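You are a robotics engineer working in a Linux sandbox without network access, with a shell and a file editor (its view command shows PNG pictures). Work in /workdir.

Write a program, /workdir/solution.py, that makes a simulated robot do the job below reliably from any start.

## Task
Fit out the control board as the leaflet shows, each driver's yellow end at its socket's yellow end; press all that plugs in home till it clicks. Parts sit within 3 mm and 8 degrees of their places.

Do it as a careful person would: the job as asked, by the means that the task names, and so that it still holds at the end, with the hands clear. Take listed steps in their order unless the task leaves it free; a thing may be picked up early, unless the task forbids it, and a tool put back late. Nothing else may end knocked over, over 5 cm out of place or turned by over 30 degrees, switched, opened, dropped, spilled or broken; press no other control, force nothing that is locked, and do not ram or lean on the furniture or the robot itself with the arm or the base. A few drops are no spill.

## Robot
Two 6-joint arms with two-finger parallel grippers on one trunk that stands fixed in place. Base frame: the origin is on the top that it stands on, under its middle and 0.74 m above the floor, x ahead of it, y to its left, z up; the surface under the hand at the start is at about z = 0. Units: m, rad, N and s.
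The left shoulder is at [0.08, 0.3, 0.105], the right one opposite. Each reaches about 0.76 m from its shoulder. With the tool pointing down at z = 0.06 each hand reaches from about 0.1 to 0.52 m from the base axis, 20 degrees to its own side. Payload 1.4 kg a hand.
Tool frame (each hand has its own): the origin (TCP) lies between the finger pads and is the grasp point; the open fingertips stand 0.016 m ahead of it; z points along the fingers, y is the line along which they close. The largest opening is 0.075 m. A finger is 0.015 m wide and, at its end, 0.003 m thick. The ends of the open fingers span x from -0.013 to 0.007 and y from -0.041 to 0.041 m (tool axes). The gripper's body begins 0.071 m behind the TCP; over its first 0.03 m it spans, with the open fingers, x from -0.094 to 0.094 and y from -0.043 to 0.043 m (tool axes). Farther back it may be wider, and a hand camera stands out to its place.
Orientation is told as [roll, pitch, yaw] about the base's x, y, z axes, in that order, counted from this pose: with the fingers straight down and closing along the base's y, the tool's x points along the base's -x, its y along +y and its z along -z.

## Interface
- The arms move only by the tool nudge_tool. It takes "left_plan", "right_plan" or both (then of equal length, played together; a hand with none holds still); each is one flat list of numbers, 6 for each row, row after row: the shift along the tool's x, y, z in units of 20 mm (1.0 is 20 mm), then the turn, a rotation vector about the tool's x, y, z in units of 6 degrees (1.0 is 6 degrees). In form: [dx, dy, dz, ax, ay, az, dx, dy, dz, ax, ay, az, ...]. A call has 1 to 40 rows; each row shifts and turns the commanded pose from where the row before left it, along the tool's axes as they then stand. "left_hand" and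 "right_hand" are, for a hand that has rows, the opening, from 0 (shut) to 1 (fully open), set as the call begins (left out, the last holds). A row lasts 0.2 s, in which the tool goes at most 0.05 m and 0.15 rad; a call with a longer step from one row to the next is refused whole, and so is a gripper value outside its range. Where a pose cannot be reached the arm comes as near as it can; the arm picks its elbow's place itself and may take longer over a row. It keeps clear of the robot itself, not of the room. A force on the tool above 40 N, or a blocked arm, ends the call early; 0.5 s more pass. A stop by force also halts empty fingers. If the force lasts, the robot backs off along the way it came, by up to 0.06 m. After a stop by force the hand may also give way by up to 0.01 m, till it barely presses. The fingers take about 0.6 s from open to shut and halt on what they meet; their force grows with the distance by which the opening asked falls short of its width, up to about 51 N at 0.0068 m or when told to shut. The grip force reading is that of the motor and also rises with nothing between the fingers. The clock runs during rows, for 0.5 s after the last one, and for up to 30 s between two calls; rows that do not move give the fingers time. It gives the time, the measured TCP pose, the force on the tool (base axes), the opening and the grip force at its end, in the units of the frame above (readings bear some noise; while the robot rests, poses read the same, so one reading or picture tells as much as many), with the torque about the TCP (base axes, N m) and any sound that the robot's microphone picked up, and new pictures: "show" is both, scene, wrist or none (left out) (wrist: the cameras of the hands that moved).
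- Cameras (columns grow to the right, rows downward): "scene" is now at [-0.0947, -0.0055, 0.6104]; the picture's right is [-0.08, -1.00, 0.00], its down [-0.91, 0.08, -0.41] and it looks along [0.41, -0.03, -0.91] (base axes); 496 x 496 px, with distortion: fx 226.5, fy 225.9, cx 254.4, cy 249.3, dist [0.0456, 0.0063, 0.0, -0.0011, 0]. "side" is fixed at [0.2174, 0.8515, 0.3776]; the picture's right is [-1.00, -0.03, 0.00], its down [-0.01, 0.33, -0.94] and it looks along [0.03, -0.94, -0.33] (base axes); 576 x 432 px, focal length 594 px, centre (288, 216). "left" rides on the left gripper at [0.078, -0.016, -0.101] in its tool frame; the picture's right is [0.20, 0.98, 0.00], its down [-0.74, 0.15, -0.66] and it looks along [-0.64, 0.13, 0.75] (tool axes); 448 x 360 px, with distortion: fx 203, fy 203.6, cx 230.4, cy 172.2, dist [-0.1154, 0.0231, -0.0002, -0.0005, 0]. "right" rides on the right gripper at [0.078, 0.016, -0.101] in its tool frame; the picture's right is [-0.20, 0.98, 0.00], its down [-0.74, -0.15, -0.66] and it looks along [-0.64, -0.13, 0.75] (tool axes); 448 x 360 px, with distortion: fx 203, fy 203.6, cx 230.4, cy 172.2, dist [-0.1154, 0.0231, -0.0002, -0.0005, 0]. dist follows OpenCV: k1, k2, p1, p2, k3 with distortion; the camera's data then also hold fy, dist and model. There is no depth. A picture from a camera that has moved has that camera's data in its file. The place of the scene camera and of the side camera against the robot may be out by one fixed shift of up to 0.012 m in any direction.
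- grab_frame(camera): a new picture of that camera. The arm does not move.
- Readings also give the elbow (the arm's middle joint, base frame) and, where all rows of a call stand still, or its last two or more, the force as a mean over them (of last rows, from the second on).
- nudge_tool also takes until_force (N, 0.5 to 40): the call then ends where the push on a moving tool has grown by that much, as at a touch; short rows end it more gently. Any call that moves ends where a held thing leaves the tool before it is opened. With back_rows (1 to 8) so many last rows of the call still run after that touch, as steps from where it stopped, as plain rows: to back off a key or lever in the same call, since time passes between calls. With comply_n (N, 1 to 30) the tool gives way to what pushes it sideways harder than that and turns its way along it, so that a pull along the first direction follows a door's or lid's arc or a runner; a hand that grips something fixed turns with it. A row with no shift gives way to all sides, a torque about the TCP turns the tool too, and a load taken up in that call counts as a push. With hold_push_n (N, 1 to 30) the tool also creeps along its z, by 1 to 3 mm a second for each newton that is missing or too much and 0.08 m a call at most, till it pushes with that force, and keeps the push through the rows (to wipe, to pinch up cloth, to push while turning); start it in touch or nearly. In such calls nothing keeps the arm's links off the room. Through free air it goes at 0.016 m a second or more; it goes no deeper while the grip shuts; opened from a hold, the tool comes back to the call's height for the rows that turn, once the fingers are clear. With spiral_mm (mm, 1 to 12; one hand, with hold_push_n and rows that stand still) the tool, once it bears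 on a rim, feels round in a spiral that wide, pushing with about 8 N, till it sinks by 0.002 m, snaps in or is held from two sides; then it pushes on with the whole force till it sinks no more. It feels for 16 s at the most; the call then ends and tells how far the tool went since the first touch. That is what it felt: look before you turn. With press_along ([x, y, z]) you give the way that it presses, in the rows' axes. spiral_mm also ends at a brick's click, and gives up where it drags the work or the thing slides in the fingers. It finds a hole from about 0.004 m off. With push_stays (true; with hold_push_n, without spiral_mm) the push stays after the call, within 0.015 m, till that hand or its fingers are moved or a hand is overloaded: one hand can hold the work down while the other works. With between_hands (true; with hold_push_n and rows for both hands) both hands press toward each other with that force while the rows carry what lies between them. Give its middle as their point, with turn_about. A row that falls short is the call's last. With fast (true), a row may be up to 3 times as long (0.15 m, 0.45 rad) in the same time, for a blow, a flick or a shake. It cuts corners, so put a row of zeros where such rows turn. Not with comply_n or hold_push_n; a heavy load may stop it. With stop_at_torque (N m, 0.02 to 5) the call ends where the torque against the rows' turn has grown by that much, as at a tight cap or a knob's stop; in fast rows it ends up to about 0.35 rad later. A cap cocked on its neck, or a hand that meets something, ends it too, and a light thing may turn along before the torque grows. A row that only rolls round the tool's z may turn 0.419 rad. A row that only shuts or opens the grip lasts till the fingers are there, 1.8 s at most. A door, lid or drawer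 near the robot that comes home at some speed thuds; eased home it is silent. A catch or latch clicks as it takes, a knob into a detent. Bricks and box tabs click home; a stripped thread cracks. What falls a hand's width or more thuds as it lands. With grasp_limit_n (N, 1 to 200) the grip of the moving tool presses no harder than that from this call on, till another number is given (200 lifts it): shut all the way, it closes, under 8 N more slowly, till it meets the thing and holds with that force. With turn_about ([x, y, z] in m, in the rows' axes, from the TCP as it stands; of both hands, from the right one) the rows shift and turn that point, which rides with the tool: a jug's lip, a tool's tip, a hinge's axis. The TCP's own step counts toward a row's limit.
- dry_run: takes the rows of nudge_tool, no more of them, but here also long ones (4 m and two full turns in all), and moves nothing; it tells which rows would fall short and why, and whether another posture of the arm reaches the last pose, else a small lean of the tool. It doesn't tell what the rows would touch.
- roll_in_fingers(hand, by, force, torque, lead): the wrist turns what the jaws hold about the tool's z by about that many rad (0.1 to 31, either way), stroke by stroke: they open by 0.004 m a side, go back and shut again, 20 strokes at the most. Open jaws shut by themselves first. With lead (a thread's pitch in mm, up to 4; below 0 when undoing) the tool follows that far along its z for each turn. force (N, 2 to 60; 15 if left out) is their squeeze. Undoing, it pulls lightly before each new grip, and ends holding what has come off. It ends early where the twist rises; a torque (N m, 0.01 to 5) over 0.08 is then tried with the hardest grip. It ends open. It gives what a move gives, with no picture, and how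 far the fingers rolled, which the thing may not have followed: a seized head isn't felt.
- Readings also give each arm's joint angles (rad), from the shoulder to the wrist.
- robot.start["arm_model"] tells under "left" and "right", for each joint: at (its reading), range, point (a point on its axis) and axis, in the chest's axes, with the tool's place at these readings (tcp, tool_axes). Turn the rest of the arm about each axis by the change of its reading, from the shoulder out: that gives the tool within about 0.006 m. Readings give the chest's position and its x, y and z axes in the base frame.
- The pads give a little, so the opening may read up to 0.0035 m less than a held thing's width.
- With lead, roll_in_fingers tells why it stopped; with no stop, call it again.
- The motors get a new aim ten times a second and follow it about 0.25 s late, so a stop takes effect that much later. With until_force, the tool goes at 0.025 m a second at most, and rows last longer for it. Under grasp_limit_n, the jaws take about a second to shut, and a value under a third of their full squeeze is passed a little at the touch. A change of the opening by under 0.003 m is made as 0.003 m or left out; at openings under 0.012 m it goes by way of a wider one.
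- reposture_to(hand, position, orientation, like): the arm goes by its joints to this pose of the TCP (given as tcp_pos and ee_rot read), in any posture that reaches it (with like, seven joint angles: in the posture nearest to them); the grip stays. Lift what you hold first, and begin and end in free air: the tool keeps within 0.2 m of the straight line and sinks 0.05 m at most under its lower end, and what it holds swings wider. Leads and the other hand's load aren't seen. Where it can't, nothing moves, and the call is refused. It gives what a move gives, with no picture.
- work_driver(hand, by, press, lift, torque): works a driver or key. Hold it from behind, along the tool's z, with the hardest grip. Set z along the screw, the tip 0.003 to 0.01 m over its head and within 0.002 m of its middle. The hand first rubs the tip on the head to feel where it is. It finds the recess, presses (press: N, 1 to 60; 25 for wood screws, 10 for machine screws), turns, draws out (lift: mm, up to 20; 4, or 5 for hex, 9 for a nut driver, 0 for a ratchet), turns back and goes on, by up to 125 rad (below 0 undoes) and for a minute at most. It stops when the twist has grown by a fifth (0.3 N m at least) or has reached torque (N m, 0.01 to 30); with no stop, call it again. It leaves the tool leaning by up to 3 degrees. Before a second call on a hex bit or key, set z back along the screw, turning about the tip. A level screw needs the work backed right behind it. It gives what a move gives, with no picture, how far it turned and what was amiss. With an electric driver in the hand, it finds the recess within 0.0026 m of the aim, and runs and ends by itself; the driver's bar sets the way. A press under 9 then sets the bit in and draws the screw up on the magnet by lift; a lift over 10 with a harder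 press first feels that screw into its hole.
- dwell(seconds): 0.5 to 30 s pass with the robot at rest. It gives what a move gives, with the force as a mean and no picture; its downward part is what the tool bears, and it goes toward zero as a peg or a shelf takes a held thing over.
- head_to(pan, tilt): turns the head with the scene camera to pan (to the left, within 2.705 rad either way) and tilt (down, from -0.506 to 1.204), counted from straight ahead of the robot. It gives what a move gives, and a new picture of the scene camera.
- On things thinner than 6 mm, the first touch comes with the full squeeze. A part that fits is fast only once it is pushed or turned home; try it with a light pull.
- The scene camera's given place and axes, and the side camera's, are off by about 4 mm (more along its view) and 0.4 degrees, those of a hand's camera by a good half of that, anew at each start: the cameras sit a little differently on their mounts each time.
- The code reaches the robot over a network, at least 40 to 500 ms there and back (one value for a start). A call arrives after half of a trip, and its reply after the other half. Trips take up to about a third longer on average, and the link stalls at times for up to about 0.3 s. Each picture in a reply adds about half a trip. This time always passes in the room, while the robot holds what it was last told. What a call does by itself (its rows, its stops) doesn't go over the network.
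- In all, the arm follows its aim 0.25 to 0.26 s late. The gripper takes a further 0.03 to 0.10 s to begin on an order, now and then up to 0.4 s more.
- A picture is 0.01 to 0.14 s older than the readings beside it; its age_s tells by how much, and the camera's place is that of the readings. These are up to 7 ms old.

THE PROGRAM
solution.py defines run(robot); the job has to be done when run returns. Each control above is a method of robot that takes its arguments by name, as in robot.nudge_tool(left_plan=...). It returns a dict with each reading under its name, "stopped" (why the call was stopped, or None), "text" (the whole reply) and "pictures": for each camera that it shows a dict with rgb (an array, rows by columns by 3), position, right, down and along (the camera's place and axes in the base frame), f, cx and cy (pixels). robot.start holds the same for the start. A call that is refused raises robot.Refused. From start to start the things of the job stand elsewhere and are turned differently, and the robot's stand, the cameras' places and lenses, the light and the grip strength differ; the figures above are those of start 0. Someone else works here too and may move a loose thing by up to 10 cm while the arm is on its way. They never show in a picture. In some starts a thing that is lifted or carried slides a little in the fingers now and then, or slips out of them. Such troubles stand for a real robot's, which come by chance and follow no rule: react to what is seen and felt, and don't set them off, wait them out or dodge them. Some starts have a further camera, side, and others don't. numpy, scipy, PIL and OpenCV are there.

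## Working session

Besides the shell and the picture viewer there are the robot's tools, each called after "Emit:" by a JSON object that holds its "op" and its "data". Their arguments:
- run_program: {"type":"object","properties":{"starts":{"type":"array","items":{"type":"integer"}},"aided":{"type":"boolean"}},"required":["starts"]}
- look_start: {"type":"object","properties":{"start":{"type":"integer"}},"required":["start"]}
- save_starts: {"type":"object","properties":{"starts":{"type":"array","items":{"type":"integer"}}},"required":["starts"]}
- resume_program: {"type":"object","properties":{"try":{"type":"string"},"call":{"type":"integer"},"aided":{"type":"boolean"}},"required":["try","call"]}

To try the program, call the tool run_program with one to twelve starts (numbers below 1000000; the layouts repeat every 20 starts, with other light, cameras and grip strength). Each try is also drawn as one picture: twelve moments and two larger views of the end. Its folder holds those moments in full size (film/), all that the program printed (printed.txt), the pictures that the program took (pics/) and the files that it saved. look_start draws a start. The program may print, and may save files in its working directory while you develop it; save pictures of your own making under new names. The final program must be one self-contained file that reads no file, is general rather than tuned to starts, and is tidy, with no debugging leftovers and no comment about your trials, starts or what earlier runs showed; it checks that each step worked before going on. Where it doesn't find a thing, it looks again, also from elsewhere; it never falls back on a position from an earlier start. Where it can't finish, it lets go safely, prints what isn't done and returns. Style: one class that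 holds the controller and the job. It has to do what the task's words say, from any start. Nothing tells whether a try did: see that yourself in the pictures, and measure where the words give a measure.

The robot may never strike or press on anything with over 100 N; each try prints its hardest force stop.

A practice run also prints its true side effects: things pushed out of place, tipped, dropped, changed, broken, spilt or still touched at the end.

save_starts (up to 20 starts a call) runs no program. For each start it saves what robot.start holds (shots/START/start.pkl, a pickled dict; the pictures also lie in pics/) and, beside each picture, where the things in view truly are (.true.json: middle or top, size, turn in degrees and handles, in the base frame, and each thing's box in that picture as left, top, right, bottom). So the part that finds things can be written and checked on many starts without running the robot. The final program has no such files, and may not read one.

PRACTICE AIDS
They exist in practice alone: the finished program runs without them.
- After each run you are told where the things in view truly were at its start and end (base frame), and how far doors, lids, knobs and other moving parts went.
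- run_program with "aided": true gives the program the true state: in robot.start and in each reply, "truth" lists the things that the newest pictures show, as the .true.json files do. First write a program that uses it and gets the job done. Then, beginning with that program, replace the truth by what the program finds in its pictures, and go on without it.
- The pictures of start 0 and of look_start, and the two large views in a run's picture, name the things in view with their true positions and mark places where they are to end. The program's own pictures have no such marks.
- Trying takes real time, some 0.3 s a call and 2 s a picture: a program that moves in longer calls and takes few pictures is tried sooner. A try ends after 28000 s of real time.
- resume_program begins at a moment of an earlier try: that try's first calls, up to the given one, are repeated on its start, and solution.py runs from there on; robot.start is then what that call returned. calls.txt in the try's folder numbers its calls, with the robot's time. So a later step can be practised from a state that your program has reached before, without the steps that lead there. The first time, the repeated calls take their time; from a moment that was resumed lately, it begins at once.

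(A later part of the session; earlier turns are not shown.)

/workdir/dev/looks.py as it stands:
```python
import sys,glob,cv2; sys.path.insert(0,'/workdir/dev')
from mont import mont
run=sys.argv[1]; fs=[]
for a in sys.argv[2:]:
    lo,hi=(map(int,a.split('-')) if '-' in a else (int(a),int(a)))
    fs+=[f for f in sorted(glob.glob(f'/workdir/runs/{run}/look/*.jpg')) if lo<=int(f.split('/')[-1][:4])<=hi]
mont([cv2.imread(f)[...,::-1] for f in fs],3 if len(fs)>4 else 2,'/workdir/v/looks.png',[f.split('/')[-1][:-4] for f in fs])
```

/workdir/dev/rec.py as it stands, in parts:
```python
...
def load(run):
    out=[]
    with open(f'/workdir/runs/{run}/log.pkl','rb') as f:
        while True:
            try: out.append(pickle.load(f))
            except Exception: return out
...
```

Emit:
{"op": "run_program", "data": {"starts": [80,84,85,92,95,97,98,99,83,86,90,91]}}

```text
start 80: the program ran to its end; ended at 1477 s after 932 calls; force stops 0; side effects: none; picture: runs/025_start80/film.png
truly, at the start (base frame, m): control board middle [0.248, -0.03, 0.03], turned 163.0 degrees; fan bridge middle [0.382, -0.28, 0.029], turned -72.0 degrees; axis driver module middle [0.199, 0.319, 0.017], turned 88.0 degrees; axis driver module middle [0.347, 0.221, 0.017], turned -110.0 degrees; axis driver module middle [0.188, 0.164, 0.017], turned 136.0 degrees; axis driver module middle [0.232, 0.29, 0.017], turned 90.0 degrees; extruder driver module middle [0.35, 0.343, 0.017], turned -101.0 degrees; blade fuse middle [0.222, -0.245, 0.011], turned 73.0 degrees; blade fuse middle [0.296, -0.297, 0.011], turned 169.0 degrees; blade fuse middle [0.228, -0.191, 0.011], turned -109.0 degrees; bed relay middle [0.405, 0.246, 0.023], turned 2.0 degrees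; radio card middle [0.348, 0.187, 0.033], turned -95.0 degrees; memory stick middle [0.237, -0.385, 0.02], turned -90.0 degrees; parts board middle [0.295, -0.305, 0.01], turned -90.0 degrees; parts board middle [0.293, 0.248, 0.01], turned -95.0 degrees; leaflet middle [0.565, -0.043, 0.133], turned -91.0 degrees
truly, at the end (base frame, m): control board middle [0.249, -0.029, 0.03], turned 162.0 degrees; fan bridge middle [0.241, -0.054, 0.066], turned -18.0 degrees; axis driver module middle [0.207, -0.043, 0.056], turned 162.0 degrees; axis driver module middle [0.31, -0.076, 0.056], turned 162.0 degrees; axis driver module middle [0.241, -0.053, 0.056], turned 162.0 degrees; axis driver module middle [0.276, -0.065, 0.056], turned 162.0 degrees; extruder driver module middle [0.173, -0.032, 0.056], turned 162.0 degrees; blade fuse middle [0.346, -0.015, 0.056], turned 162.0 degrees; blade fuse middle [0.316, -0.005, 0.056], turned 163.0 degrees; blade fuse middle [0.285, 0.005, 0.056], turned -17.0 degrees; bed relay middle [0.241, 0.019, 0.062], turned 162.0 degrees; radio card middle [0.194, 0.034, 0.065], turned 162.0 degrees; memory stick middle [0.194, 0.095, 0.022], turned -18.0 degrees; parts board middle [0.295, -0.305, 0.01], turned -90.0 degrees; parts board middle [0.293, 0.248, 0.01], turned -95.0 degrees
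All parts are fitted.
cpu 182 s, 213 MB

start 84: the program ran to its end; ended at 1617 s after 1084 calls; force stops 0; side effects: none; picture: runs/025_start84/film.png
truly, at the start (base frame, m): control board middle [0.236, 0.016, 0.03], turned -7.0 degrees; fan bridge middle [0.357, -0.262, 0.029], turned -89.0 degrees; axis driver module middle [0.125, 0.368, 0.008], turned 17.0 degrees; axis driver module middle [0.409, 0.281, 0.017], turned -121.0 degrees; axis driver module middle [0.356, 0.408, 0.017], turned -79.0 degrees; axis driver module middle [0.226, 0.406, 0.017], turned -37.0 degrees; extruder driver module middle [0.348, 0.2, 0.016], turned -76.0 degrees; blade fuse middle [0.176, -0.218, 0.007], turned 171.0 degrees; blade fuse middle [0.427, -0.168, 0.007], turned 0.0 degrees; blade fuse middle [0.275, -0.219, 0.011], turned 176.0 degrees; bed relay middle [0.229, 0.269, 0.023], turned 112.0 degrees; radio card middle [0.36, 0.251, 0.033], turned -88.0 degrees; memory stick middle [0.246, -0.343, 0.02], turned -89.0 degrees; parts board middle [0.298, 0.304, 0.01], turned -88.0 degrees; parts board middle [0.302, -0.263, 0.01], turned -89.0 degrees; leaflet middle [0.574, 0.045, 0.133], turned -90.0 degrees
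truly, at the end (base frame, m): control board middle [0.236, 0.016, 0.03], turned -7.0 degrees; fan bridge middle [0.239, 0.041, 0.066], turned 173.0 degrees; axis driver module middle [0.275, 0.038, 0.056], turned -7.0 degrees; axis driver module middle [0.239, 0.041, 0.056], turned -7.0 degrees; axis driver module middle [0.203, 0.046, 0.056], turned -7.0 degrees; axis driver module middle [0.167, 0.05, 0.056], turned -7.0 degrees; extruder driver module middle [0.31, 0.033, 0.056], turned -7.0 degrees; blade fuse middle [0.144, -0.016, 0.056], turned -6.0 degrees; blade fuse middle [0.175, -0.021, 0.056], turned 173.0 degrees; blade fuse middle [0.207, -0.025, 0.056], turned -7.0 degrees; bed relay middle [0.253, -0.03, 0.062], turned -6.0 degrees; radio card middle [0.302, -0.035, 0.065], turned 173.0 degrees; memory stick middle [0.314, -0.095, 0.022], turned -6.0 degrees; parts board middle [0.298, 0.304, 0.01], turned -88.0 degrees; parts board middle [0.302, -0.263, 0.01], turned -89.0 degrees
the left hand is held off the driver
the fuse is not where it was
the left hand is held off the stick
All parts are fitted.
cpu 239 s, 267 MB

start 85: the program ran to its end; ended at 1787 s after 1071 calls; force stops 0; side effects: none; picture: runs/025_start85/film.png
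truly, at the start (base frame, m): control board middle [0.302, 0.039, 0.03], turned 109.0 degrees; fan bridge middle [0.453, -0.35, 0.02], turned 78.0 degrees; axis driver module middle [0.233, 0.43, 0.011], turned 97.0 degrees; axis driver module middle [0.215, 0.326, 0.01], turned 158.0 degrees; axis driver module middle [0.459, 0.275, 0.017], turned -97.0 degrees; axis driver module middle [0.309, 0.294, 0.017], turned -164.0 degrees; extruder driver module middle [0.242, 0.231, 0.017], turned -60.0 degrees; blade fuse middle [0.342, -0.174, 0.011], turned 105.0 degrees; blade fuse middle [0.236, -0.248, 0.011], turned 11.0 degrees; blade fuse middle [0.244, -0.208, 0.011], turned -20.0 degrees; bed relay middle [0.392, 0.387, 0.023], turned 144.0 degrees; radio card middle [0.405, 0.25, 0.033], turned -90.0 degrees; memory stick middle [0.286, -0.343, 0.02], turned -88.0 degrees; parts board middle [0.345, 0.305, 0.01], turned -90.0 degrees; parts board middle [0.341, -0.261, 0.01], turned -88.0 degrees; leaflet middle [0.623, 0.045, 0.133], turned -92.0 degrees
truly, at the end (base frame, m): control board middle [0.302, 0.039, 0.03], turned 109.0 degrees; fan bridge middle [0.278, 0.03, 0.066], turned 109.0 degrees; axis driver module middle [0.301, -0.038, 0.056], turned 109.0 degrees; axis driver module middle [0.289, -0.004, 0.055], turned 109.0 degrees; axis driver module middle [0.277, 0.03, 0.056], turned 109.0 degrees; axis driver module middle [0.265, 0.064, 0.056], turned 109.0 degrees; extruder driver module middle [0.254, 0.098, 0.056], turned 109.0 degrees; blade fuse middle [0.371, -0.03, 0.056], turned -71.0 degrees; blade fuse middle [0.361, 0.0, 0.056], turned -71.0 degrees; blade fuse middle [0.35, 0.03, 0.056], turned 110.0 degrees; bed relay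 middle [0.335, 0.074, 0.062], turned -71.0 degrees; radio card middle [0.319, 0.121, 0.065], turned -71.0 degrees; memory stick middle [0.368, 0.158, 0.022], turned 111.0 degrees; parts board middle [0.346, 0.304, 0.01], turned -90.0 degrees; parts board middle [0.341, -0.261, 0.01], turned -88.0 degrees; red tape gun middle [0.259, -0.405, -0.186], turned 0.0 degrees
the left hand is held off the fuse
the right hand finds no clear way
All parts are fitted.
cpu 212 s, 212 MB

start 92: the program ran to its end; ended at 3005 s after 1880 calls; force stops 0; side effects: cb stick is still touched; picture: runs/025_start92/film.png
truly, at the start (base frame, m): control board middle [0.338, -0.081, 0.03], turned 89.0 degrees; fan bridge middle [0.428, -0.411, 0.029], turned 110.0 degrees; axis driver module middle [0.256, 0.229, 0.017], turned 78.0 degrees; axis driver module middle [0.273, 0.318, 0.008], turned -40.0 degrees; axis driver module middle [0.218, 0.144, 0.011], turned -161.0 degrees; axis driver module middle [0.385, 0.208, 0.017], turned 138.0 degrees; extruder driver module middle [0.345, 0.299, 0.017], turned 133.0 degrees; blade fuse middle [0.223, -0.323, 0.002], turned -155.0 degrees; blade fuse middle [0.319, -0.373, 0.011], turned -123.0 degrees; blade fuse middle [0.335, -0.267, 0.011], turned -178.0 degrees; bed relay middle [0.446, 0.306, 0.023], turned 65.0 degrees; radio card middle [0.408, 0.151, 0.033], turned -87.0 degrees; memory stick middle [0.298, -0.441, 0.02], turned -96.0 degrees; parts board middle [0.364, -0.367, 0.01], turned -96.0 degrees; parts board middle [0.346, 0.203, 0.01], turned -87.0 degrees; leaflet middle [0.619, -0.073, 0.133], turned -90.0 degrees
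truly, at the end (base frame, m): control board middle [0.338, -0.081, 0.03], turned 89.0 degrees; fan bridge middle [0.428, -0.411, 0.029], turned 110.0 degrees; axis driver module middle [0.312, -0.117, 0.056], turned 89.0 degrees; axis driver module middle [0.313, -0.045, 0.056], turned 89.0 degrees; axis driver module middle [0.312, -0.081, 0.056], turned 89.0 degrees; axis driver module middle [0.311, -0.153, 0.056], turned 89.0 degrees; extruder driver module middle [0.313, -0.009, 0.056], turned 89.0 degrees; blade fuse middle [0.38, -0.17, 0.056], turned 89.0 degrees; blade fuse middle [0.381, -0.138, 0.056], turned -90.0 degrees; bed relay middle [0.382, -0.06, 0.062], turned 90.0 degrees; radio card middle [0.382, -0.01, 0.065], turned -90.0 degrees; memory stick middle [0.453, 0.009, 0.021], turned 89.0 degrees; leaflet middle [0.619, -0.073, 0.133], turned -90.0 degrees; parts board middle [0.346, 0.202, 0.01], turned -87.0 degrees; parts board middle [0.364, -0.367, 0.01], turned -96.0 degrees
the right hand is held off the driver
the right hand is held off the driver
the right hand has missed the fuse
the right hand has no room to take the fuse
the right hand has missed the fuse
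the left hand is held off the stick
the left hand has no room to take the stick
the stick sits askew in the fingers
the stick sits askew in the fingers
the stick sits askew in the fingers
the left hand finds no clear way
the left hand has missed the stick
the stick sits askew in the fingers
the left hand has missed the stick
the right hand is held off the stick
the right hand is held off the stick
the right hand is held off the stick
the stick sits askew in the fingers
the stick sits askew in the fingers
the stick sits askew in the fingers
the stick sits askew in the fingers
the left hand falls short of its goal
cut short
cpu 423 s, 211 MB

start 95: the program ran to its end; ended at 1912 s after 1170 calls; force stops 0; side effects: none; picture: runs/025_start95/film.png
truly, at the start (base frame, m): control board middle [0.415, 0.035, 0.03], turned -90.0 degrees; fan bridge middle [0.498, -0.344, 0.025], turned -20.0 degrees; axis driver module middle [0.222, 0.375, 0.008], turned -94.0 degrees; axis driver module middle [0.46, 0.208, 0.017], turned -170.0 degrees; axis driver module middle [0.39, 0.212, 0.017], turned 132.0 degrees; axis driver module middle [0.453, 0.285, 0.017], turned -108.0 degrees; extruder driver module middle [0.393, 0.398, 0.017], turned 5.0 degrees; blade fuse middle [0.382, -0.119, 0.002], turned 150.0 degrees; blade fuse middle [0.401, -0.167, 0.011], turned 158.0 degrees; blade fuse middle [0.285, -0.231, 0.011], turned -126.0 degrees; bed relay middle [0.251, 0.269, 0.016], turned 158.0 degrees; radio card middle [0.449, 0.242, 0.033], turned -92.0 degrees; memory stick middle [0.336, -0.342, 0.02], turned -88.0 degrees; parts board middle [0.392, 0.299, 0.01], turned -92.0 degrees; parts board middle [0.392, -0.26, 0.01],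 turned -88.0 degrees; leaflet middle [0.664, 0.01, 0.133], turned -89.0 degrees
truly, at the end (base frame, m): control board middle [0.415, 0.035, 0.03], turned -90.0 degrees; fan bridge middle [0.441, 0.035, 0.066], turned 90.0 degrees; axis driver module middle [0.441, 0.107, 0.056], turned -90.0 degrees; axis driver module middle [0.441, -0.001, 0.056], turned -90.0 degrees; axis driver module middle [0.441, 0.035, 0.056], turned -90.0 degrees; axis driver module middle [0.441, 0.071, 0.056], turned -90.0 degrees; extruder driver module middle [0.44, -0.037, 0.056], turned -90.0 degrees; blade fuse middle [0.372, 0.123, 0.056], turned 90.0 degrees; blade fuse middle [0.372, 0.091, 0.056], turned 90.0 degrees; blade fuse middle [0.372, 0.059, 0.056], turned -90.0 degrees; bed relay middle [0.371, 0.013, 0.062], turned 90.0 degrees; radio card middle [0.371, -0.037, 0.065], turned -89.0 degrees; memory stick middle [0.313, -0.054, 0.022], turned 88.0 degrees; parts board middle [0.391, 0.299, 0.01], turned -92.0 degrees; parts board middle [0.397, -0.258, 0.01], turned -89.0 degrees
the right hand is held off the driver
the left hand is held off the fuse
the left hand is held off the fuse
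the right hand is held off the fuse
the right hand has no room to take the fuse
the left hand is held off the fuse
the hands find no place to meet
All parts are fitted.
cpu 242 s, 268 MB

start 97: the program ran to its end; ended at 3002 s after 1635 calls; force stops 1, the hardest at 40 N; side effects: none; picture: runs/025_start97/film.png
truly, at the start (base frame, m): control board middle [0.315, -0.015, 0.03], turned -90.0 degrees; fan bridge middle [0.371, -0.397, 0.025], turned -121.0 degrees; axis driver module middle [0.143, 0.327, 0.008], turned 64.0 degrees; axis driver module middle [0.167, 0.14, 0.011], turned -136.0 degrees; axis driver module middle [0.339, 0.339, 0.017], turned 138.0 degrees; axis driver module middle [0.381, 0.341, 0.017], turned -149.0 degrees; extruder driver module middle [0.256, 0.277, 0.017], turned -133.0 degrees; blade fuse middle [0.17, -0.166, 0.002], turned -103.0 degrees; blade fuse middle [0.271, -0.383, 0.011], turned 170.0 degrees; blade fuse middle [0.25, -0.216, 0.011], turned -138.0 degrees; bed relay middle [0.453, 0.216, 0.017], turned -15.0 degrees; radio card middle [0.355, 0.2, 0.033], turned -90.0 degrees; memory stick middle [0.233, -0.413, 0.02], turned -96.0 degrees; parts board middle [0.295, 0.255, 0.01], turned -90.0 degrees; parts board middle [0.3, -0.34, 0.01], turned -96.0 degrees; leaflet middle [0.577, -0.034, 0.133], turned -89.0 degrees
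truly, at the end (base frame, m): control board middle [0.318, -0.015, 0.03], turned -89.0 degrees; fan bridge middle [0.371, -0.397, 0.025], turned -121.0 degrees; axis driver module middle [0.344, -0.015, 0.056], turned -89.0 degrees; axis driver module middle [0.343, 0.057, 0.056], turned -89.0 degrees; axis driver module middle [0.344, -0.051, 0.056], turned -89.0 degrees; axis driver module middle [0.343, 0.021, 0.056], turned -89.0 degrees; extruder driver module middle [0.345, -0.087, 0.056], turned -89.0 degrees; blade fuse middle [0.273, 0.072, 0.056], turned -90.0 degrees; blade fuse middle [0.274, 0.04, 0.056], turned -89.0 degrees; blade fuse middle [0.274, 0.008, 0.056], turned -91.0 degrees; bed relay middle [0.275, -0.038, 0.062], turned -90.0 degrees; radio card middle [0.276, -0.088, 0.065], turned -90.0 degrees; memory stick middle [0.191, -0.017, 0.005], turned 92.0 degrees; parts board middle [0.295, 0.255, 0.01], turned -90.0 degrees; parts board middle [0.3, -0.34, 0.01], turned -96.0 degrees; leaflet middle [0.577, -0.034, 0.133], turned -89.0 degrees
the left hand is held off the fuse
no hand can press on the stick
the stick is not where it was
no hand can press on the stick
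no hand can press on the stick
the stick is not where it was
the right hand is held off the stick
the stick is not where it was
the stick is not where it was
the stick is not where it was
the right hand falls short of its goal
the stick is not where it was
the stick is not where it was
the left hand is held off the stick
the stick is not where it was
the stick is not where it was
the stick is not where it was
cut short
cpu 557 s, 272 MB

start 98: the program ran to its end; ended at 1484 s after 1017 calls; force stops 0; side effects: none; picture: runs/025_start98/film.png
truly, at the start (base frame, m): control board middle [0.427, 0.086, 0.03], turned -176.0 degrees; fan bridge middle [0.515, -0.214, 0.025], turned -24.0 degrees; axis driver module middle [0.246, 0.448, 0.008], turned -37.0 degrees; axis driver module middle [0.398, 0.318, 0.017], turned 42.0 degrees; axis driver module middle [0.46, 0.474, 0.011], turned 86.0 degrees; axis driver module middle [0.521, 0.341, 0.013], turned 0.0 degrees; extruder driver module middle [0.304, 0.229, 0.01], turned -95.0 degrees; blade fuse middle [0.283, -0.138, 0.011], turned 7.0 degrees; blade fuse middle [0.46, -0.115, 0.011], turned -27.0 degrees; blade fuse middle [0.305, -0.044, 0.002], turned 47.0 degrees; bed relay middle [0.377, 0.45, 0.023], turned 77.0 degrees; radio card middle [0.455, 0.3, 0.033], turned -90.0 degrees; memory stick middle [0.337, -0.285, 0.02], turned -90.0 degrees; parts board middle [0.395, 0.355, 0.01], turned -90.0 degrees; parts board middle [0.395, -0.205, 0.01], turned -90.0 degrees; leaflet middle [0.681, 0.109, 0.133], turned -90.0 degrees
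truly, at the end (base frame, m): control board middle [0.427, 0.086, 0.03], turned -176.0 degrees; fan bridge middle [0.429, 0.06, 0.066], turned 4.0 degrees; axis driver module middle [0.501, 0.065, 0.056], turned -176.0 degrees; axis driver module middle [0.465, 0.063, 0.056], turned -176.0 degrees; axis driver module middle [0.393, 0.058, 0.056], turned -176.0 degrees; axis driver module middle [0.429, 0.06, 0.054], turned -176.0 degrees; extruder driver module middle [0.357, 0.056, 0.056], turned -176.0 degrees; blade fuse middle [0.512, 0.135, 0.056], turned -176.0 degrees; blade fuse middle [0.48, 0.133, 0.056], turned 4.0 degrees; blade fuse middle [0.448, 0.131, 0.056], turned -176.0 degrees; bed relay middle [0.402, 0.128, 0.062], turned -176.0 degrees; radio card middle [0.352, 0.125, 0.065], turned -175.0 degrees; memory stick middle [0.33, 0.181, 0.022], turned 4.0 degrees; parts board middle [0.395, 0.355, 0.01], turned -90.0 degrees; parts board middle [0.395, -0.205, 0.01], turned -90.0 degrees
the left hand is held off the relay
All parts are fitted.
cpu 204 s, 220 MB

start 99: the program ran to its end; ended at 1640 s after 1031 calls; force stops 0; side effects: none; picture: runs/025_start99/film.png
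truly, at the start (base frame, m): control board middle [0.281, -0.071, 0.03], turned -36.0 degrees; fan bridge middle [0.392, -0.43, 0.025], turned -57.0 degrees; axis driver module middle [0.183, 0.334, 0.01], turned 98.0 degrees; axis driver module middle [0.247, 0.322, 0.012], turned 90.0 degrees; axis driver module middle [0.386, 0.303, 0.017], turned 149.0 degrees; axis driver module middle [0.184, 0.158, 0.017], turned 175.0 degrees; extruder driver module middle [0.398, 0.193, 0.017], turned 177.0 degrees; blade fuse middle [0.275, -0.328, 0.011], turned 21.0 degrees; blade fuse middle [0.302, -0.271, 0.011], turned -86.0 degrees; blade fuse middle [0.266, -0.28, 0.011], turned 120.0 degrees; bed relay middle [0.244, 0.111, 0.023], turned -87.0 degrees; radio card middle [0.355, 0.15, 0.033], turned -90.0 degrees; memory stick middle [0.237, -0.435, 0.02], turned -90.0 degrees; parts board middle [0.295, -0.355, 0.01], turned -90.0 degrees; parts board middle [0.295, 0.205, 0.01], turned -90.0 degrees; leaflet middle [0.573, -0.08, 0.133], turned -89.0 degrees
truly, at the end (base frame, m): control board middle [0.28, -0.071, 0.03], turned -37.0 degrees; fan bridge middle [0.296, -0.051, 0.066], turned -37.0 degrees; axis driver module middle [0.325, -0.072, 0.056], turned -37.0 degrees; axis driver module middle [0.295, -0.051, 0.056], turned -37.0 degrees; axis driver module middle [0.266, -0.029, 0.056], turned -37.0 degrees; axis driver module middle [0.238, -0.008, 0.056], turned -37.0 degrees; extruder driver module middle [0.353, -0.094, 0.056], turned -37.0 degrees; blade fuse middle [0.184, -0.053, 0.056], turned -36.0 degrees; blade fuse middle [0.209, -0.073, 0.056], turned 144.0 degrees; blade fuse middle [0.235, -0.091, 0.056], turned -36.0 degrees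; bed relay middle [0.272, -0.119, 0.063], turned 143.0 degrees; radio card middle [0.312, -0.149, 0.065], turned 143.0 degrees; memory stick middle [0.292, -0.206, 0.022], turned -36.0 degrees; parts board middle [0.295, -0.355, 0.01], turned -90.0 degrees; parts board middle [0.295, 0.205, 0.01], turned -90.0 degrees; leaflet middle [0.573, -0.08, 0.133], turned -89.0 degrees
the right hand is held off the driver
the left hand is held off the fuse
All parts are fitted.
cpu 196 s, 208 MB

start 83: the program ran to its end; ended at 2583 s after 1543 calls; force stops 0; side effects: none; picture: runs/025_start83/film.png
truly, at the start (base frame, m): control board middle [0.415, 0.135, 0.03], turned -90.0 degrees; fan bridge middle [0.494, -0.202, 0.025], turned -50.0 degrees; axis driver module middle [0.268, 0.553, 0.008], turned 19.0 degrees; axis driver module middle [0.45, 0.487, 0.017], turned -142.0 degrees; axis driver module middle [0.342, 0.435, 0.017], turned 60.0 degrees; axis driver module middle [0.381, 0.357, 0.017], turned 67.0 degrees; extruder driver module middle [0.262, 0.403, 0.011], turned 179.0 degrees; blade fuse middle [0.346, -0.021, 0.006], turned 90.0 degrees; blade fuse middle [0.356, -0.182, 0.011], turned 7.0 degrees; blade fuse middle [0.319, -0.098, 0.011], turned 139.0 degrees; bed relay middle [0.507, 0.403, 0.023], turned 2.0 degrees; radio card middle [0.449, 0.345, 0.033], turned -94.0 degrees; memory stick middle [0.337, -0.235, 0.02], turned -90.0 degrees; parts board middle [0.395, -0.155, 0.01], turned -90.0 degrees; parts board middle [0.393, 0.404, 0.01], turned -94.0 degrees
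truly, at the end (base frame, m): control board middle [0.367, 0.132, 0.03], turned -82.0 degrees; fan bridge middle [0.393, 0.136, 0.066], turned 98.0 degrees; axis driver module middle [0.393, 0.136, 0.056], turned -82.0 degrees; axis driver module middle [0.398, 0.1, 0.056], turned -82.0 degrees; axis driver module middle [0.388, 0.171, 0.056], turned -82.0 degrees; axis driver module middle [0.383, 0.207, 0.056], turned -82.0 degrees; extruder driver module middle [0.402, 0.064, 0.056], turned -82.0 degrees; blade fuse middle [0.313, 0.214, 0.056], turned 98.0 degrees; blade fuse middle [0.317, 0.182, 0.056], turned 99.0 degrees; blade fuse middle [0.321, 0.15, 0.056], turned 98.0 degrees; bed relay middle [0.327, 0.105, 0.062], turned -83.0 degrees; radio card middle [0.333, 0.055, 0.066], turned -82.0 degrees; memory stick middle [0.278, 0.03, 0.022], turned 96.0 degrees; parts board middle [0.393, 0.404, 0.01], turned -94.0 degrees; parts board middle [0.395, -0.156, 0.01], turned -90.0 degrees
the control board has been moved
the left hand is held off the fuse
the stick does not go in
the left hand finds no clear way
the left hand is held off the stick
the right hand finds no clear way
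All parts are fitted.
cpu 325 s, 212 MB

start 86: the program ran to its end; ended at 3006 s after 1436 calls; force stops 6, the hardest at 48 N; side effects: none; picture: runs/025_start86/film.png
truly, at the start (base frame, m): control board middle [0.298, 0.109, 0.03], turned -18.0 degrees; fan bridge middle [0.411, -0.214, 0.025], turned -84.0 degrees; axis driver module middle [0.182, 0.49, 0.011], turned 18.0 degrees; axis driver module middle [0.399, 0.312, 0.017], turned -75.0 degrees; axis driver module middle [0.303, 0.276, 0.017], turned 160.0 degrees; axis driver module middle [0.183, 0.34, 0.017], turned -48.0 degrees; extruder driver module middle [0.267, 0.301, 0.017], turned -85.0 degrees; blade fuse middle [0.161, -0.181, 0.002], turned -129.0 degrees; blade fuse middle [0.269, -0.238, 0.011], turned -115.0 degrees; blade fuse middle [0.298, -0.058, 0.002], turned 41.0 degrees; bed relay middle [0.364, 0.362, 0.023], turned 7.0 degrees; radio card middle [0.355, 0.3, 0.033], turned -90.0 degrees; memory stick middle [0.237, -0.285, 0.02], turned -90.0 degrees; parts board middle [0.295, 0.355, 0.01], turned -90.0 degrees; parts board middle [0.295, -0.205, 0.01], turned -90.0 degrees; leaflet middle [0.568, 0.052, 0.133], turned -92.0 degrees
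truly, at the end (base frame, m): control board middle [0.298, 0.109, 0.03], turned -18.0 degrees; fan bridge middle [0.409, -0.229, 0.025], turned -83.0 degrees; axis driver module middle [0.237, 0.156, 0.056], turned -18.0 degrees; axis driver module middle [0.306, 0.133, 0.056], turned -18.0 degrees; axis driver module middle [0.272, 0.145, 0.056], turned -18.0 degrees; axis driver module middle [0.34, 0.122, 0.056], turned -18.0 degrees; extruder driver module middle [0.374, 0.111, 0.056], turned -17.0 degrees; blade fuse middle [0.201, 0.096, 0.056], turned 162.0 degrees; blade fuse middle [0.231, 0.086, 0.056], turned -18.0 degrees; blade fuse middle [0.262, 0.076, 0.056], turned -18.0 degrees; bed relay middle [0.305, 0.061, 0.062], turned 162.0 degrees; radio card middle [0.433, 0.215, 0.031], turned -111.0 degrees; memory stick middle [0.237, -0.285, 0.02], turned -90.0 degrees; parts board middle [0.398, 0.289, 0.01], turned -112.0 degrees; leaflet middle [0.605, 0.022, 0.133], turned -90.0 degrees; parts board middle [0.295, -0.205, 0.01], turned -90.0 degrees
the left hand is held off the fuse
the radio has slipped out of the fingers
the purple radio is not found
the purple radio is not found
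the purple radio is not found
the purple radio is not found
the purple radio is not found
the purple radio is not found
cut short
cpu 424 s, 274 MB

start 90: the program ran to its end; ended at 1500 s after 1052 calls; force stops 0; side effects: none; picture: runs/025_start90/film.png
truly, at the start (base frame, m): control board middle [0.365, -0.015, 0.03], turned -90.0 degrees; fan bridge middle [0.371, -0.183, 0.025], turned 179.0 degrees; axis driver module middle [0.215, 0.338, 0.013], turned 120.0 degrees; axis driver module middle [0.237, 0.159, 0.017], turned -177.0 degrees; axis driver module middle [0.357, 0.352, 0.017], turned -58.0 degrees; axis driver module middle [0.483, 0.186, 0.01], turned -23.0 degrees; extruder driver module middle [0.373, 0.272, 0.017], turned -22.0 degrees; blade fuse middle [0.267, -0.252, 0.011], turned -54.0 degrees; blade fuse middle [0.359, -0.269, 0.011], turned -172.0 degrees; blade fuse middle [0.319, -0.242, 0.011], turned -149.0 degrees; bed relay middle [0.359, 0.203, 0.023], turned -75.0 degrees; radio card middle [0.405, 0.2, 0.033], turned -90.0 degrees; memory stick middle [0.287, -0.385, 0.02], turned -90.0 degrees; parts board middle [0.345, 0.255, 0.01], turned -90.0 degrees; parts board middle [0.345, -0.305, 0.01], turned -90.0 degrees; leaflet middle [0.62, -0.009, 0.133], turned -89.0 degrees
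truly, at the end (base frame, m): control board middle [0.365, -0.015, 0.03], turned -90.0 degrees; fan bridge middle [0.391, -0.015, 0.066], turned -90.0 degrees; axis driver module middle [0.391, 0.057, 0.056], turned -90.0 degrees; axis driver module middle [0.391, -0.015, 0.056], turned -90.0 degrees; axis driver module middle [0.391, -0.051, 0.056], turned -90.0 degrees; axis driver module middle [0.391, 0.021, 0.056], turned -90.0 degrees; extruder driver module middle [0.391, -0.087, 0.056], turned -90.0 degrees; blade fuse middle [0.322, 0.073, 0.056], turned 90.0 degrees; blade fuse middle [0.322, 0.041, 0.056], turned 91.0 degrees; blade fuse middle [0.322, 0.009, 0.056], turned 90.0 degrees; bed relay middle [0.322, -0.037, 0.062], turned -90.0 degrees; radio card middle [0.322, -0.087, 0.065], turned -89.0 degrees; memory stick middle [0.264, -0.105, 0.022], turned 91.0 degrees; parts board middle [0.345, -0.305, 0.01], turned -90.0 degrees; parts board middle [0.345, 0.255, 0.01], turned -90.0 degrees
the left hand is held off the fuse
the left hand is held off the fuse
the left hand is held off the radio
All parts are fitted.
cpu 214 s, 212 MB

start 91: the program ran to its end; ended at 2002 s after 1191 calls; force stops 0; side effects: none; picture: runs/025_start91/film.png
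truly, at the start (base frame, m): control board middle [0.386, -0.077, 0.03], turned -179.0 degrees; fan bridge middle [0.481, -0.446, 0.025], turned 89.0 degrees; axis driver module middle [0.283, 0.353, 0.008], turned -10.0 degrees; axis driver module middle [0.493, 0.18, 0.017], turned -35.0 degrees; axis driver module middle [0.48, 0.082, 0.01], turned -71.0 degrees; axis driver module middle [0.538, 0.148, 0.011], turned 19.0 degrees; extruder driver module middle [0.323, 0.163, 0.017], turned 39.0 degrees; blade fuse middle [0.289, -0.271, 0.009], turned 176.0 degrees; blade fuse middle [0.471, -0.275, 0.011], turned 73.0 degrees; blade fuse middle [0.27, -0.21, 0.002], turned 113.0 degrees; bed relay middle [0.437, 0.298, 0.023], turned 102.0 degrees; radio card middle [0.457, 0.147, 0.033], turned -84.0 degrees; memory stick middle [0.34, -0.468, 0.02], turned -95.0 degrees; parts board middle [0.392, 0.196, 0.01], turned -84.0 degrees; parts board middle [0.404, -0.393, 0.01], turned -95.0 degrees; leaflet middle [0.667, -0.074, 0.133], turned -90.0 degrees
truly, at the end (base frame, m): control board middle [0.384, -0.083, 0.03], turned -177.0 degrees; fan bridge middle [0.385, -0.109, 0.066], turned -177.0 degrees; axis driver module middle [0.386, -0.109, 0.056], turned -177.0 degrees; axis driver module middle [0.35, -0.112, 0.056], turned -177.0 degrees; axis driver module middle [0.421, -0.107, 0.056], turned -177.0 degrees; axis driver module middle [0.457, -0.105, 0.056], turned -177.0 degrees; extruder driver module middle [0.314, -0.114, 0.056], turned -177.0 degrees; blade fuse middle [0.469, -0.036, 0.056], turned -177.0 degrees; blade fuse middle [0.437, -0.037, 0.056], turned 3.0 degrees; blade fuse middle [0.405, -0.039, 0.056], turned -176.0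 degrees; bed relay middle [0.359, -0.042, 0.062], turned 3.0 degrees; radio card middle [0.31, -0.044, 0.065], turned -176.0 degrees; memory stick middle [0.288, 0.012, 0.022], turned 3.0 degrees; parts board middle [0.404, -0.393, 0.01], turned -95.0 degrees; parts board middle [0.391, 0.196, 0.01], turned -84.0 degrees
the right hand is held off the driver
the left hand is held off the fuse
the left hand is held off the fuse
the control board has been moved
All parts are fitted.
cpu 247 s, 203 MB
```

```bash
cd /workdir/dev; awk '/STEP radio/{f=1} f' ../runs/025_start86/notes.txt | cut -c1-190 | head -70
```

```text
1546 876 STEP radio card
1546 876 PLAN radio card 0.57 ['left'] [0.57]
1555 880 large control board left doubt 3.07 agree 5 5 cost 0.57 miss [ 0.13 -1.06  0.01  2.77 -0.46  2.03] chi 1.12
1555 880 large parts board left doubt 1.15 agree 4 5 cost 0.38 miss [-0.29  0.48  0.56  0.86 -0.58  1.15] chi 4.57
1555 880 part radio None left near True area 317 colour 0.75 values [1.28] miss [-0.21 -0.82 -0.29  1.21 22.85 -2.95] odds -2.5
1555 880 grasp left reach 0.52 room 12.33
1560 884 settle left 3 [ 0.62 -0.02  1.03  1.29 -2.4   3.79]
1561 885 large control board left doubt 2.32 agree 5 5 cost 0.55 miss [ 0.35  0.34  0.81 -0.09  2.08 -1.34] chi 1.65
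1561 885 large parts board left doubt 1.01 agree 5 5 cost 0.36 miss [ 0.27  0.26 -0.22 -0.78 -0.23  1.19] chi 1.31
1561 885 part radio None left near True area 423 colour 0.57 values [0.94] miss [ 0.18 -0.22  0.06 22.92 20.6  10.37] odds -5.44
1561 885 grasp left reach 0.51 room 12.49
1566 889 settle left 3 [ 0.07  0.5   0.16 -4.34 -1.77  3.72]
1567 890 large control board left doubt 1.93 agree 4 4 cost 0.53 miss [-0.31 -0.96 -0.65  2.81 -1.08  1.17] chi 2.65
1567 890 large parts board left doubt 0.88 agree 5 5 cost 0.38 miss [ 0.04  0.35  0.05 -1.32 -0.99  1.66] chi 1.8
1567 890 part radio None left near True area 424 colour 0.62 values [0.9] miss [-0.14 -0.14  0.18 11.44 18.34  3.69] odds -6.01
1567 890 grasp left reach 0.5 room 12.5
1572 894 settle left 3 [-1.43  0.47  0.33  0.6   3.97 -3.53]
1573 895 shut left 5.3 6.0 57.6 [ 1.43  0.47 -0.33]
1574 896 settle left 0 [-4.07 -0.    8.99 -0.94  8.3   0.4 ]
1575 897 large control board left doubt 2.69 agree 5 5 cost 0.51 miss [ 0.12 -0.72 -0.19  2.99  0.84 -0.01] chi 0.86
1575 897 part radio left left near True area 451 colour 0.39 values [0.38] miss [ -0.24   0.52   0.48 -36.26  -9.28  22.07] odds -2.02
1575 897 PLAN radio card 0.63 ['left'] [0.63]
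1580 898 SETBACK the radio has slipped out of the fingers
1580 899 large control board scene doubt 0.28 agree 9 20 cost 1.49 miss [ 0.07 -0.09  0.03 -0.27 -0.04 -0.43] chi 0.38
1589 903 large control board left doubt 2.23 agree 11 16 cost 0.71 miss [ 0.63 -0.76 -0.77  2.27 -1.28  2.21] chi 1.57
1613 914 large control board right doubt 2.72 agree 6 16 cost 0.8 miss [-0.54 -0.83 -0.44  1.66 -0.3  -1.64] chi 0.58
1616 916 large control board right doubt 2.29 agree 5 12 cost 1.15 miss [ 0.17  1.09  0.54 -1.49 -0.27  1.89] chi 1.17
1626 922 large parts board right doubt 16.61 agree 4 5 cost 0.59 miss [ 0.8   0.48  0.67  1.04  1.28 -1.79] chi 0.03
1626 922 large parts board right doubt 1.57 agree 5 7 cost 0.63 miss [ 0.04  0.64  0.29  0.24 -1.23  1.83] chi 1.54
1626 922 large parts board right doubt 0.85 agree 3 4 cost 0.66 miss [-0.1  -0.22 -0.13  0.09 -0.69 -0.23] chi 0.24
1626 922 large parts board right doubt 0.68 agree 4 4 cost 0.62 miss [-0.25 -0.31  0.23  0.2  -1.32 -0.48] chi 0.54
1630 923 bridge [28083, 27678, 18279, 26881, 27195] [ 0.41 -0.21  0.  ] [0.04 0.01 1.  ]
1648 927 idea [ 633. -196.   40.] 2 stick ivory 321 12 [ 0.98  0.19 -0.12]
1655 929 idea [ 647.37 -207.22   12.02] 3 stick ivory -165 -165 [ 0.08 -0.01  1.  ]
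1670 933 large control board right doubt 1.09 agree 2 5 cost 1.36 miss [ 0.72 -1.72  0.11  2.51  1.15  2.17] chi 1.51
1670 933 large parts board right doubt 3.29 agree 3 4 cost 0.72 miss [ 0.3  -0.65 -0.27  1.78  0.8   1.15] chi 0.71
1670 933 idea [ 219. -289.   15.] 2 stick ivory 2879 861 [0.01 1.   0.  ]
1684 937 idea [ 555. -181.   40.] 2 radio purple 110 110 [ 1.   -0.03  0.05]
1695 941 idea [ 525. -175.   25.] 2 radio purple 82 82 [-0.   -0.03  1.  ]
1704 945 idea [ 591. -187.   40.] 2 radio purple 84 84 [ 0.97 -0.12 -0.2 ]
1716 949 idea [ 483. -166.    5.] 2 radio purple 119 119 [-0.  0.  1.]
1737 958 idea [639. 341.  40.] 2 radio purple -689 -689 [-0.71  0.64 -0.31]
1826 993 idea [ 639. -448.   40.] 2 radio purple -604 -604 [ 0.65 -0.5  -0.57]
1831 994 SETBACK the purple radio is not found
1831 995 large control board scene doubt 0.25 agree 10 20 cost 1.5 miss [ 0.02 -0.13  0.05 -0.36  0.04 -0.36] chi 0.71
1842 999 large control board left doubt 1.97 agree 10 17 cost 0.82 miss [ 0.34 -0.6  -0.61  2.32 -0.26  1.09] chi 0.83
1848 1001 large control board left doubt 1.61 agree 8 8 cost 0.61 miss [-0.16 -0.15 -0.41  0.02 -0.81  0.9 ] chi 0.55
1852 1003 large-no control board left doubt 1.45 agree 0 2
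1868 1010 large control board right doubt 2.37 agree 7 16 cost 0.93 miss [-0.79 -0.63  0.08  0.67 -0.71 -2.3 ] chi 0.55
1871 1012 large control board right doubt 1.62 agree 11 15 cost 0.98 miss [-0.34  1.    0.1  -1.49 -0.26  1.23] chi 0.94
1882 1018 large parts board right doubt 13.56 agree 5 6 cost 0.57 miss [-0.05  0.48  0.44  0.2  -0.03  0.35] chi 0.18
1882 1018 large parts board right doubt 1.51 agree 6 7 cost 0.67 miss [-0.68  0.21 -0.22  0.2  -0.48  1.08] chi 1.46
1882 1018 large parts board right doubt 1.35 agree 3 4 cost 0.57 miss [-0.54 -0.16  0.26 -0.1  -1.11  1.18] chi 0.87
1887 1019 bridge [20799, 19207, 9571, 19000, 15132] [ 0.41 -0.21  0.  ] [0.04 0.01 1.  ]
1899 1021 large control board left doubt 3.82 agree 0 6 cost 0.72 miss [ 0.74 -0.89 -0.04  1.15  1.73  2.47] chi 1.46
1908 1024 large control board left doubt 2.92 agree 0 6 cost 0.49 miss [ 0.83  0.01  0.12 -0.68  1.75  2.37] chi 0.6
1924 1030 large control board right doubt 1.64 agree 13 23 cost 1.19 miss [-1.52 -0.75  0.25  0.12 -1.63 -2.59] chi 1.79
1924 1030 large parts board right doubt 1.4 agree 7 8 cost 0.56 miss [-0.15  0.14 -0.14 -1.24  0.16  0.73] chi 2.13
1924 1030 idea [ 219. -286.   15.] 2 stick ivory 3037 1014 [-0.    1.    0.01]
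1939 1034 large-no control board right doubt 1.11 agree 2 13
1939 1034 idea [ 537. -178.   15.] 2 radio purple -99 -99 [ 0.25 -0.95 -0.21]
1954 1038 idea [ 567. -184.   25.] 2 radio purple -199 -199 [ 0.14 -0.77  0.62]
1999 1052 idea [639. 275.  40.] 2 radio purple -35 -35 [ 0.35 -0.82 -0.44]
2054 1077 large control board right doubt 1.45 agree 5 11 cost 1.14 miss [-0.1  -0.67 -0.1   0.57  0.37  0.17] chi 1.03
2054 1077 large parts board right doubt 1.19 agree 5 7 cost 0.57 miss [-0.12 -0.21 -0.13  0.39 -0.44  1.01] chi 0.25
2061 1079 large control board right doubt 3.27 agree 0 3 cost 1.0 miss [-1.39 -0.57  0.41 -0.88 -0.56 -3.58] chi 1.03
2061 1079 large parts board right doubt 0.86 agree 3 5 cost 0.59 miss [ 0.23 -0.08  0.04  0.36  2.24 -0.73] chi 0.55
2061 1079 SETBACK the purple radio is not found
2061 1080 large control board scene doubt 0.23 agree 14 20 cost 1.35 miss [ 0.03  0.05 -0.13  0.22  0.97 -0.13] chi 0.29
2072 1084 large control board left doubt 2.12 agree 11 16 cost 0.67 miss [ 0.36 -0.74 -0.73  2.44 -0.89  1.57] chi 1.19
```

View /workdir/runs/025_start86/film.png

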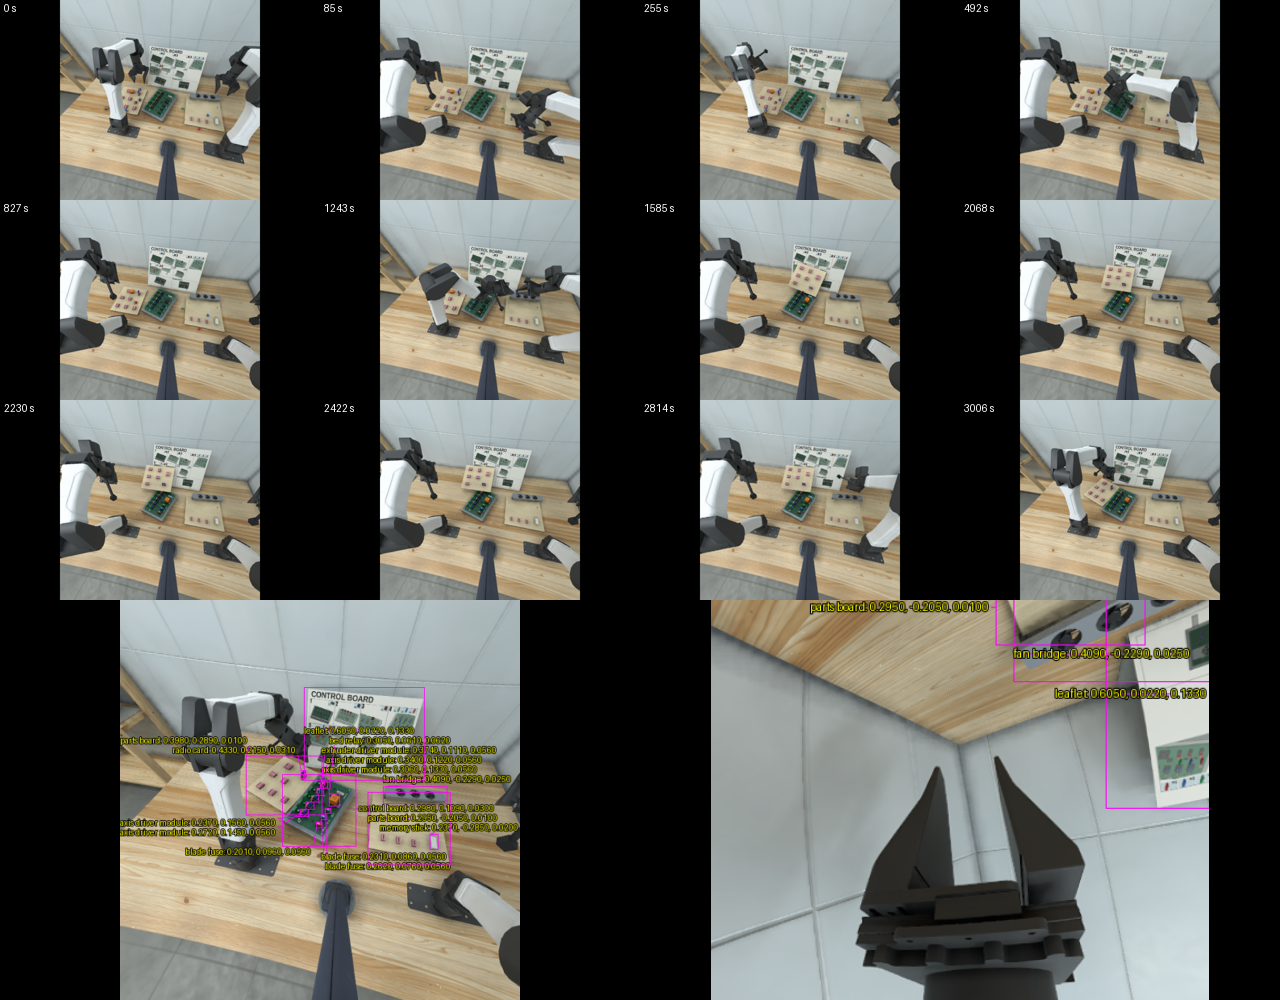

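```bash
cd /workdir/dev; python3 - <<'E'
from rec import *
L=load('025_start86')
for k in range(889,900):
    n,kw,r=L[k]
    if n=='nudge_tool': print(k,r['time_s'],np.array(r['left_tcp_pos'])*1e3,np.array(r['left_contact_force']),np.array(r['left_wrist_torque']),r['left_gripper_width'],r.get('heard'),r['stopped'],len(kw['left_plan'])//6)
print()
import glob
for run in sorted(glob.glob('/workdir/runs/025*')):
    N=[l.split() for l in open(run+'/notes.txt',errors='ignore')]; L=load(run.split('/')[-1]); step=''
    out=[]
    for i,w in enumerate(N):
        if len(w)>3 and w[2]=='STEP': step=w[3]
        if len(w)>3 and w[2]=='shut' and N[i+1][2]=='settle' and N[i+1][4]=='0':
            n=int(w[1]); h=w[3]; m=int(N[i+1][1]); a,b=L[n][2],L[m][2]
            out.append('%s dz%.0f F%.1f'%(step[:4],(b[h+'_tcp_pos'][2]-a[h+'_tcp_pos'][2])*1e3,b[h+'_contact_force'][2]))
    print(run[-2:],' | '.join(out))
E
```

```text
889 1565.8 [350.6 300.4  69.8] [-0.2  0.2 -0.5] [-0.02 -0.01  0.05] 0.013 None None 1
890 1566.8 [350.6 300.4  69.8] [ 0.6  0.2 -0.2] [-0.01 -0.01  0.01] 0.013 None None 1
891 1568.6 [348.3 300.3  47. ] [-0.2  0.2  0.6] [-0.01  0.   -0.02] 0.013 None None 2
892 1569.6 [348.9 300.4  44.5] [-1.2 -0.7 -1.6] [-0.03 -0.01  0.01] 0.013 None None 1
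893 1570.6 [351.3 300.   46. ] [-0.8 -0.3 -0.1] [-0.01  0.08 -0.03] 0.013 None None 1
894 1571.6 [352.  299.9  46. ] [ 0.8 -0.9  0.6] [-0.01  0.04 -0.04] 0.013 None None 1
895 1572.8 [352.5 300.5  47.2] [0.2 1.1 0.1] [-0.03  0.01  0.01] 0.0053 None None 1
896 1574.2 [356.8 300.5  78.4] [ 0.4 -0.1 -2.8] [-0.06 -0.12 -0.01] 0.0053 None None 3
897 1575.2 [356.9 300.5  78.4] [ 0.7  0.2 -3.6] [-0.05 -0.14 -0.01] 0.0053 None None 1
898 1580.5 [369.7  60.7 131.2] [-0.2 -0.5 -0.5] [-0.01 -0.02 -0.02] 0.0 None stopped in row 14 (left hand): the held thing left the tool; the commanded pose is now the measured one 15

80 X dz37 F-1.8 | Y dz39 F-0.2 | Z1 dz37 F-2.9 | Z2 dz35 F-1.9 | extr dz36 F-1.2 | 10 dz32 F-1.2 | 15 dz32 F-1.4 | 30 dz31 F-1.3 | rela dz36 F-1.0 | radi dz37 F-0.4 | memo dz39 F-1.0 | fan dz35 F-1.0
83 X dz37 F-0.9 | Y dz38 F-1.0 | Z1 dz37 F-1.2 | Z2 dz39 F0.0 | extr dz39 F-0.8 | 10 dz33 F-0.7 | 10 dz34 F-1.0 | 15 dz33 F-0.9 | 30 dz25 F-1.1 | rela dz32 F0.2 | radi dz37 F-0.2 | memo dz38 F-0.4 | fan dz33 F-1.8
84 X dz39 F-0.6 | Y dz37 F-0.6 | Z1 dz37 F-0.2 | Z2 dz35 F-1.0 | Z2 dz34 F-1.1 | extr dz36 F-0.8 | 10 dz30 F-0.9 | 15 dz27 F-0.2 | 15 dz29 F-1.7 | 30 dz34 F-2.1 | 30 dz32 F-0.2 | rela dz40 F-2.4 | radi dz35 F-0.7 | memo dz36 F-1.3 | fan dz35 F-2.3
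85 X dz39 F-2.4 | Y dz39 F-0.8 | Z1 dz33 F-2.7 | Z2 dz36 F-1.1 | extr dz31 F-1.6 | 10 dz30 F0.0 | 15 dz31 F-1.5 | 30 dz32 F-1.4 | rela dz36 F-0.9 | radi dz36 F-1.1 | memo dz37 F-1.3 | fan dz36 F-2.4
86 X dz39 F-0.6 | Y dz36 F-2.2 | Z1 dz32 F-1.4 | Z2 dz37 F-1.7 | extr dz39 F-0.5 | 10 dz35 F-1.0 | 10 dz29 F0.1 | 15 dz32 F-2.4 | 30 dz32 F-0.8 | rela dz33 F-1.5 | radi dz31 F-2.8
90 X dz37 F-2.1 | Y dz41 F-0.8 | Z1 dz37 F-0.7 | Z2 dz37 F-0.6 | extr dz38 F-1.0 | 10 dz28 F-2.0 | 15 dz31 F-0.3 | 30 dz32 F-1.5 | rela dz37 F-1.8 | radi dz38 F-0.9 | memo dz35 F-0.1 | fan dz33 F-1.4
91 X dz38 F-3.3 | Y dz36 F-0.7 | Z1 dz37 F-1.2 | Z2 dz34 F-1.2 | extr dz32 F-1.3 | 10 dz31 F-0.5 | 10 dz27 F-1.2 | 15 dz27 F-0.2 | 15 dz29 F-1.2 | 30 dz30 F-1.0 | rela dz34 F-1.9 | radi dz36 F-0.6 | memo dz34 F-0.5 | fan dz38 F-0.8
92 X dz33 F-0.8 | Y dz37 F-1.0 | Z1 dz31 F-0.3 | Z2 dz29 F-1.6 | extr dz37 F-0.5 | 10 dz37 F-2.0 | 15 dz30 F-0.5 | 30 dz31 F-0.8 | rela dz36 F-0.4 | radi dz37 F-1.6 | memo dz40 F-1.3 | memo dz32 F-1.9 | memo dz31 F0.1 | memo dz35 F-1.4
95 X dz38 F-1.6 | Y dz34 F-1.0 | Z1 dz36 F-0.7 | Z2 dz34 F-0.4 | extr dz36 F-0.5 | 10 dz28 F-1.3 | 10 dz38 F-1.5 | 15 dz26 F-0.9 | 15 dz28 F-1.4 | 30 dz29 F-2.8 | 30 dz25 F-0.1 | rela dz37 F-0.7 | radi dz32 F-1.1 | memo dz38 F-1.5 | fan dz30 F-2.1
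97 X dz37 F-0.1 | Y dz37 F-1.1 | Z1 dz35 F-0.3 | Z2 dz38 F-0.1 | extr dz38 F-0.3 | 10 dz27 F-0.2 | 10 dz35 F-0.5 | 15 dz33 F-1.2 | 30 dz32 F-0.7 | 30 dz37 F-1.7 | rela dz36 F-1.5 | radi dz38 F-0.4 | memo dz38 F-2.3 | memo dz-2 F0.6 | memo dz33 F-1.9
98 X dz40 F-0.6 | X dz37 F-0.6 | Y dz36 F-0.6 | Z1 dz36 F-1.0 | Z2 dz39 F-0.8 | extr dz38 F-1.1 | 10 dz31 F-0.8 | 15 dz35 F-1.5 | 30 dz26 F-0.8 | rela dz35 F-0.9 | radi dz34 F-1.5 | memo dz36 F-0.3 | fan dz28 F-1.7
99 X dz39 F-1.7 | Y dz36 F-1.3 | Z1 dz39 F-1.3 | Z2 dz37 F-0.9 | extr dz34 F0.2 | 10 dz28 F0.5 | 15 dz32 F-0.4 | 30 dz27 F0.1 | rela dz39 F-1.1 | radi dz42 F0.2 | memo dz38 F-1.4 | fan dz34 F-2.6
```

```bash
cd /workdir/dev; python3 looks.py 025_start86 876-900; ls ../runs/025_start86/pics | grep -n "" | sed -n '1,3p'; ls ../runs/025_start86/pics | wc -l
```

```text
1:000_left.json
2:000_left.png
3:000_right.json
872
```

```bash
cd /workdir/dev; python3 - <<'E'
from rec import *
import cv2
L=load('025_start86')
ims=[L[k][2]['pictures']['left']['rgb'] for k in (885,890,897)]
sc=L[899][2]['pictures']['scene']['rgb'][60:420,20:468]
cv2.imwrite('../v/a.png',cv2.resize(np.vstack([np.hstack(ims[:2]),np.hstack([ims[2],sc])]),None,fx=1.5,fy=1.5)[...,::-1])
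E
```

```text
(no output)
```

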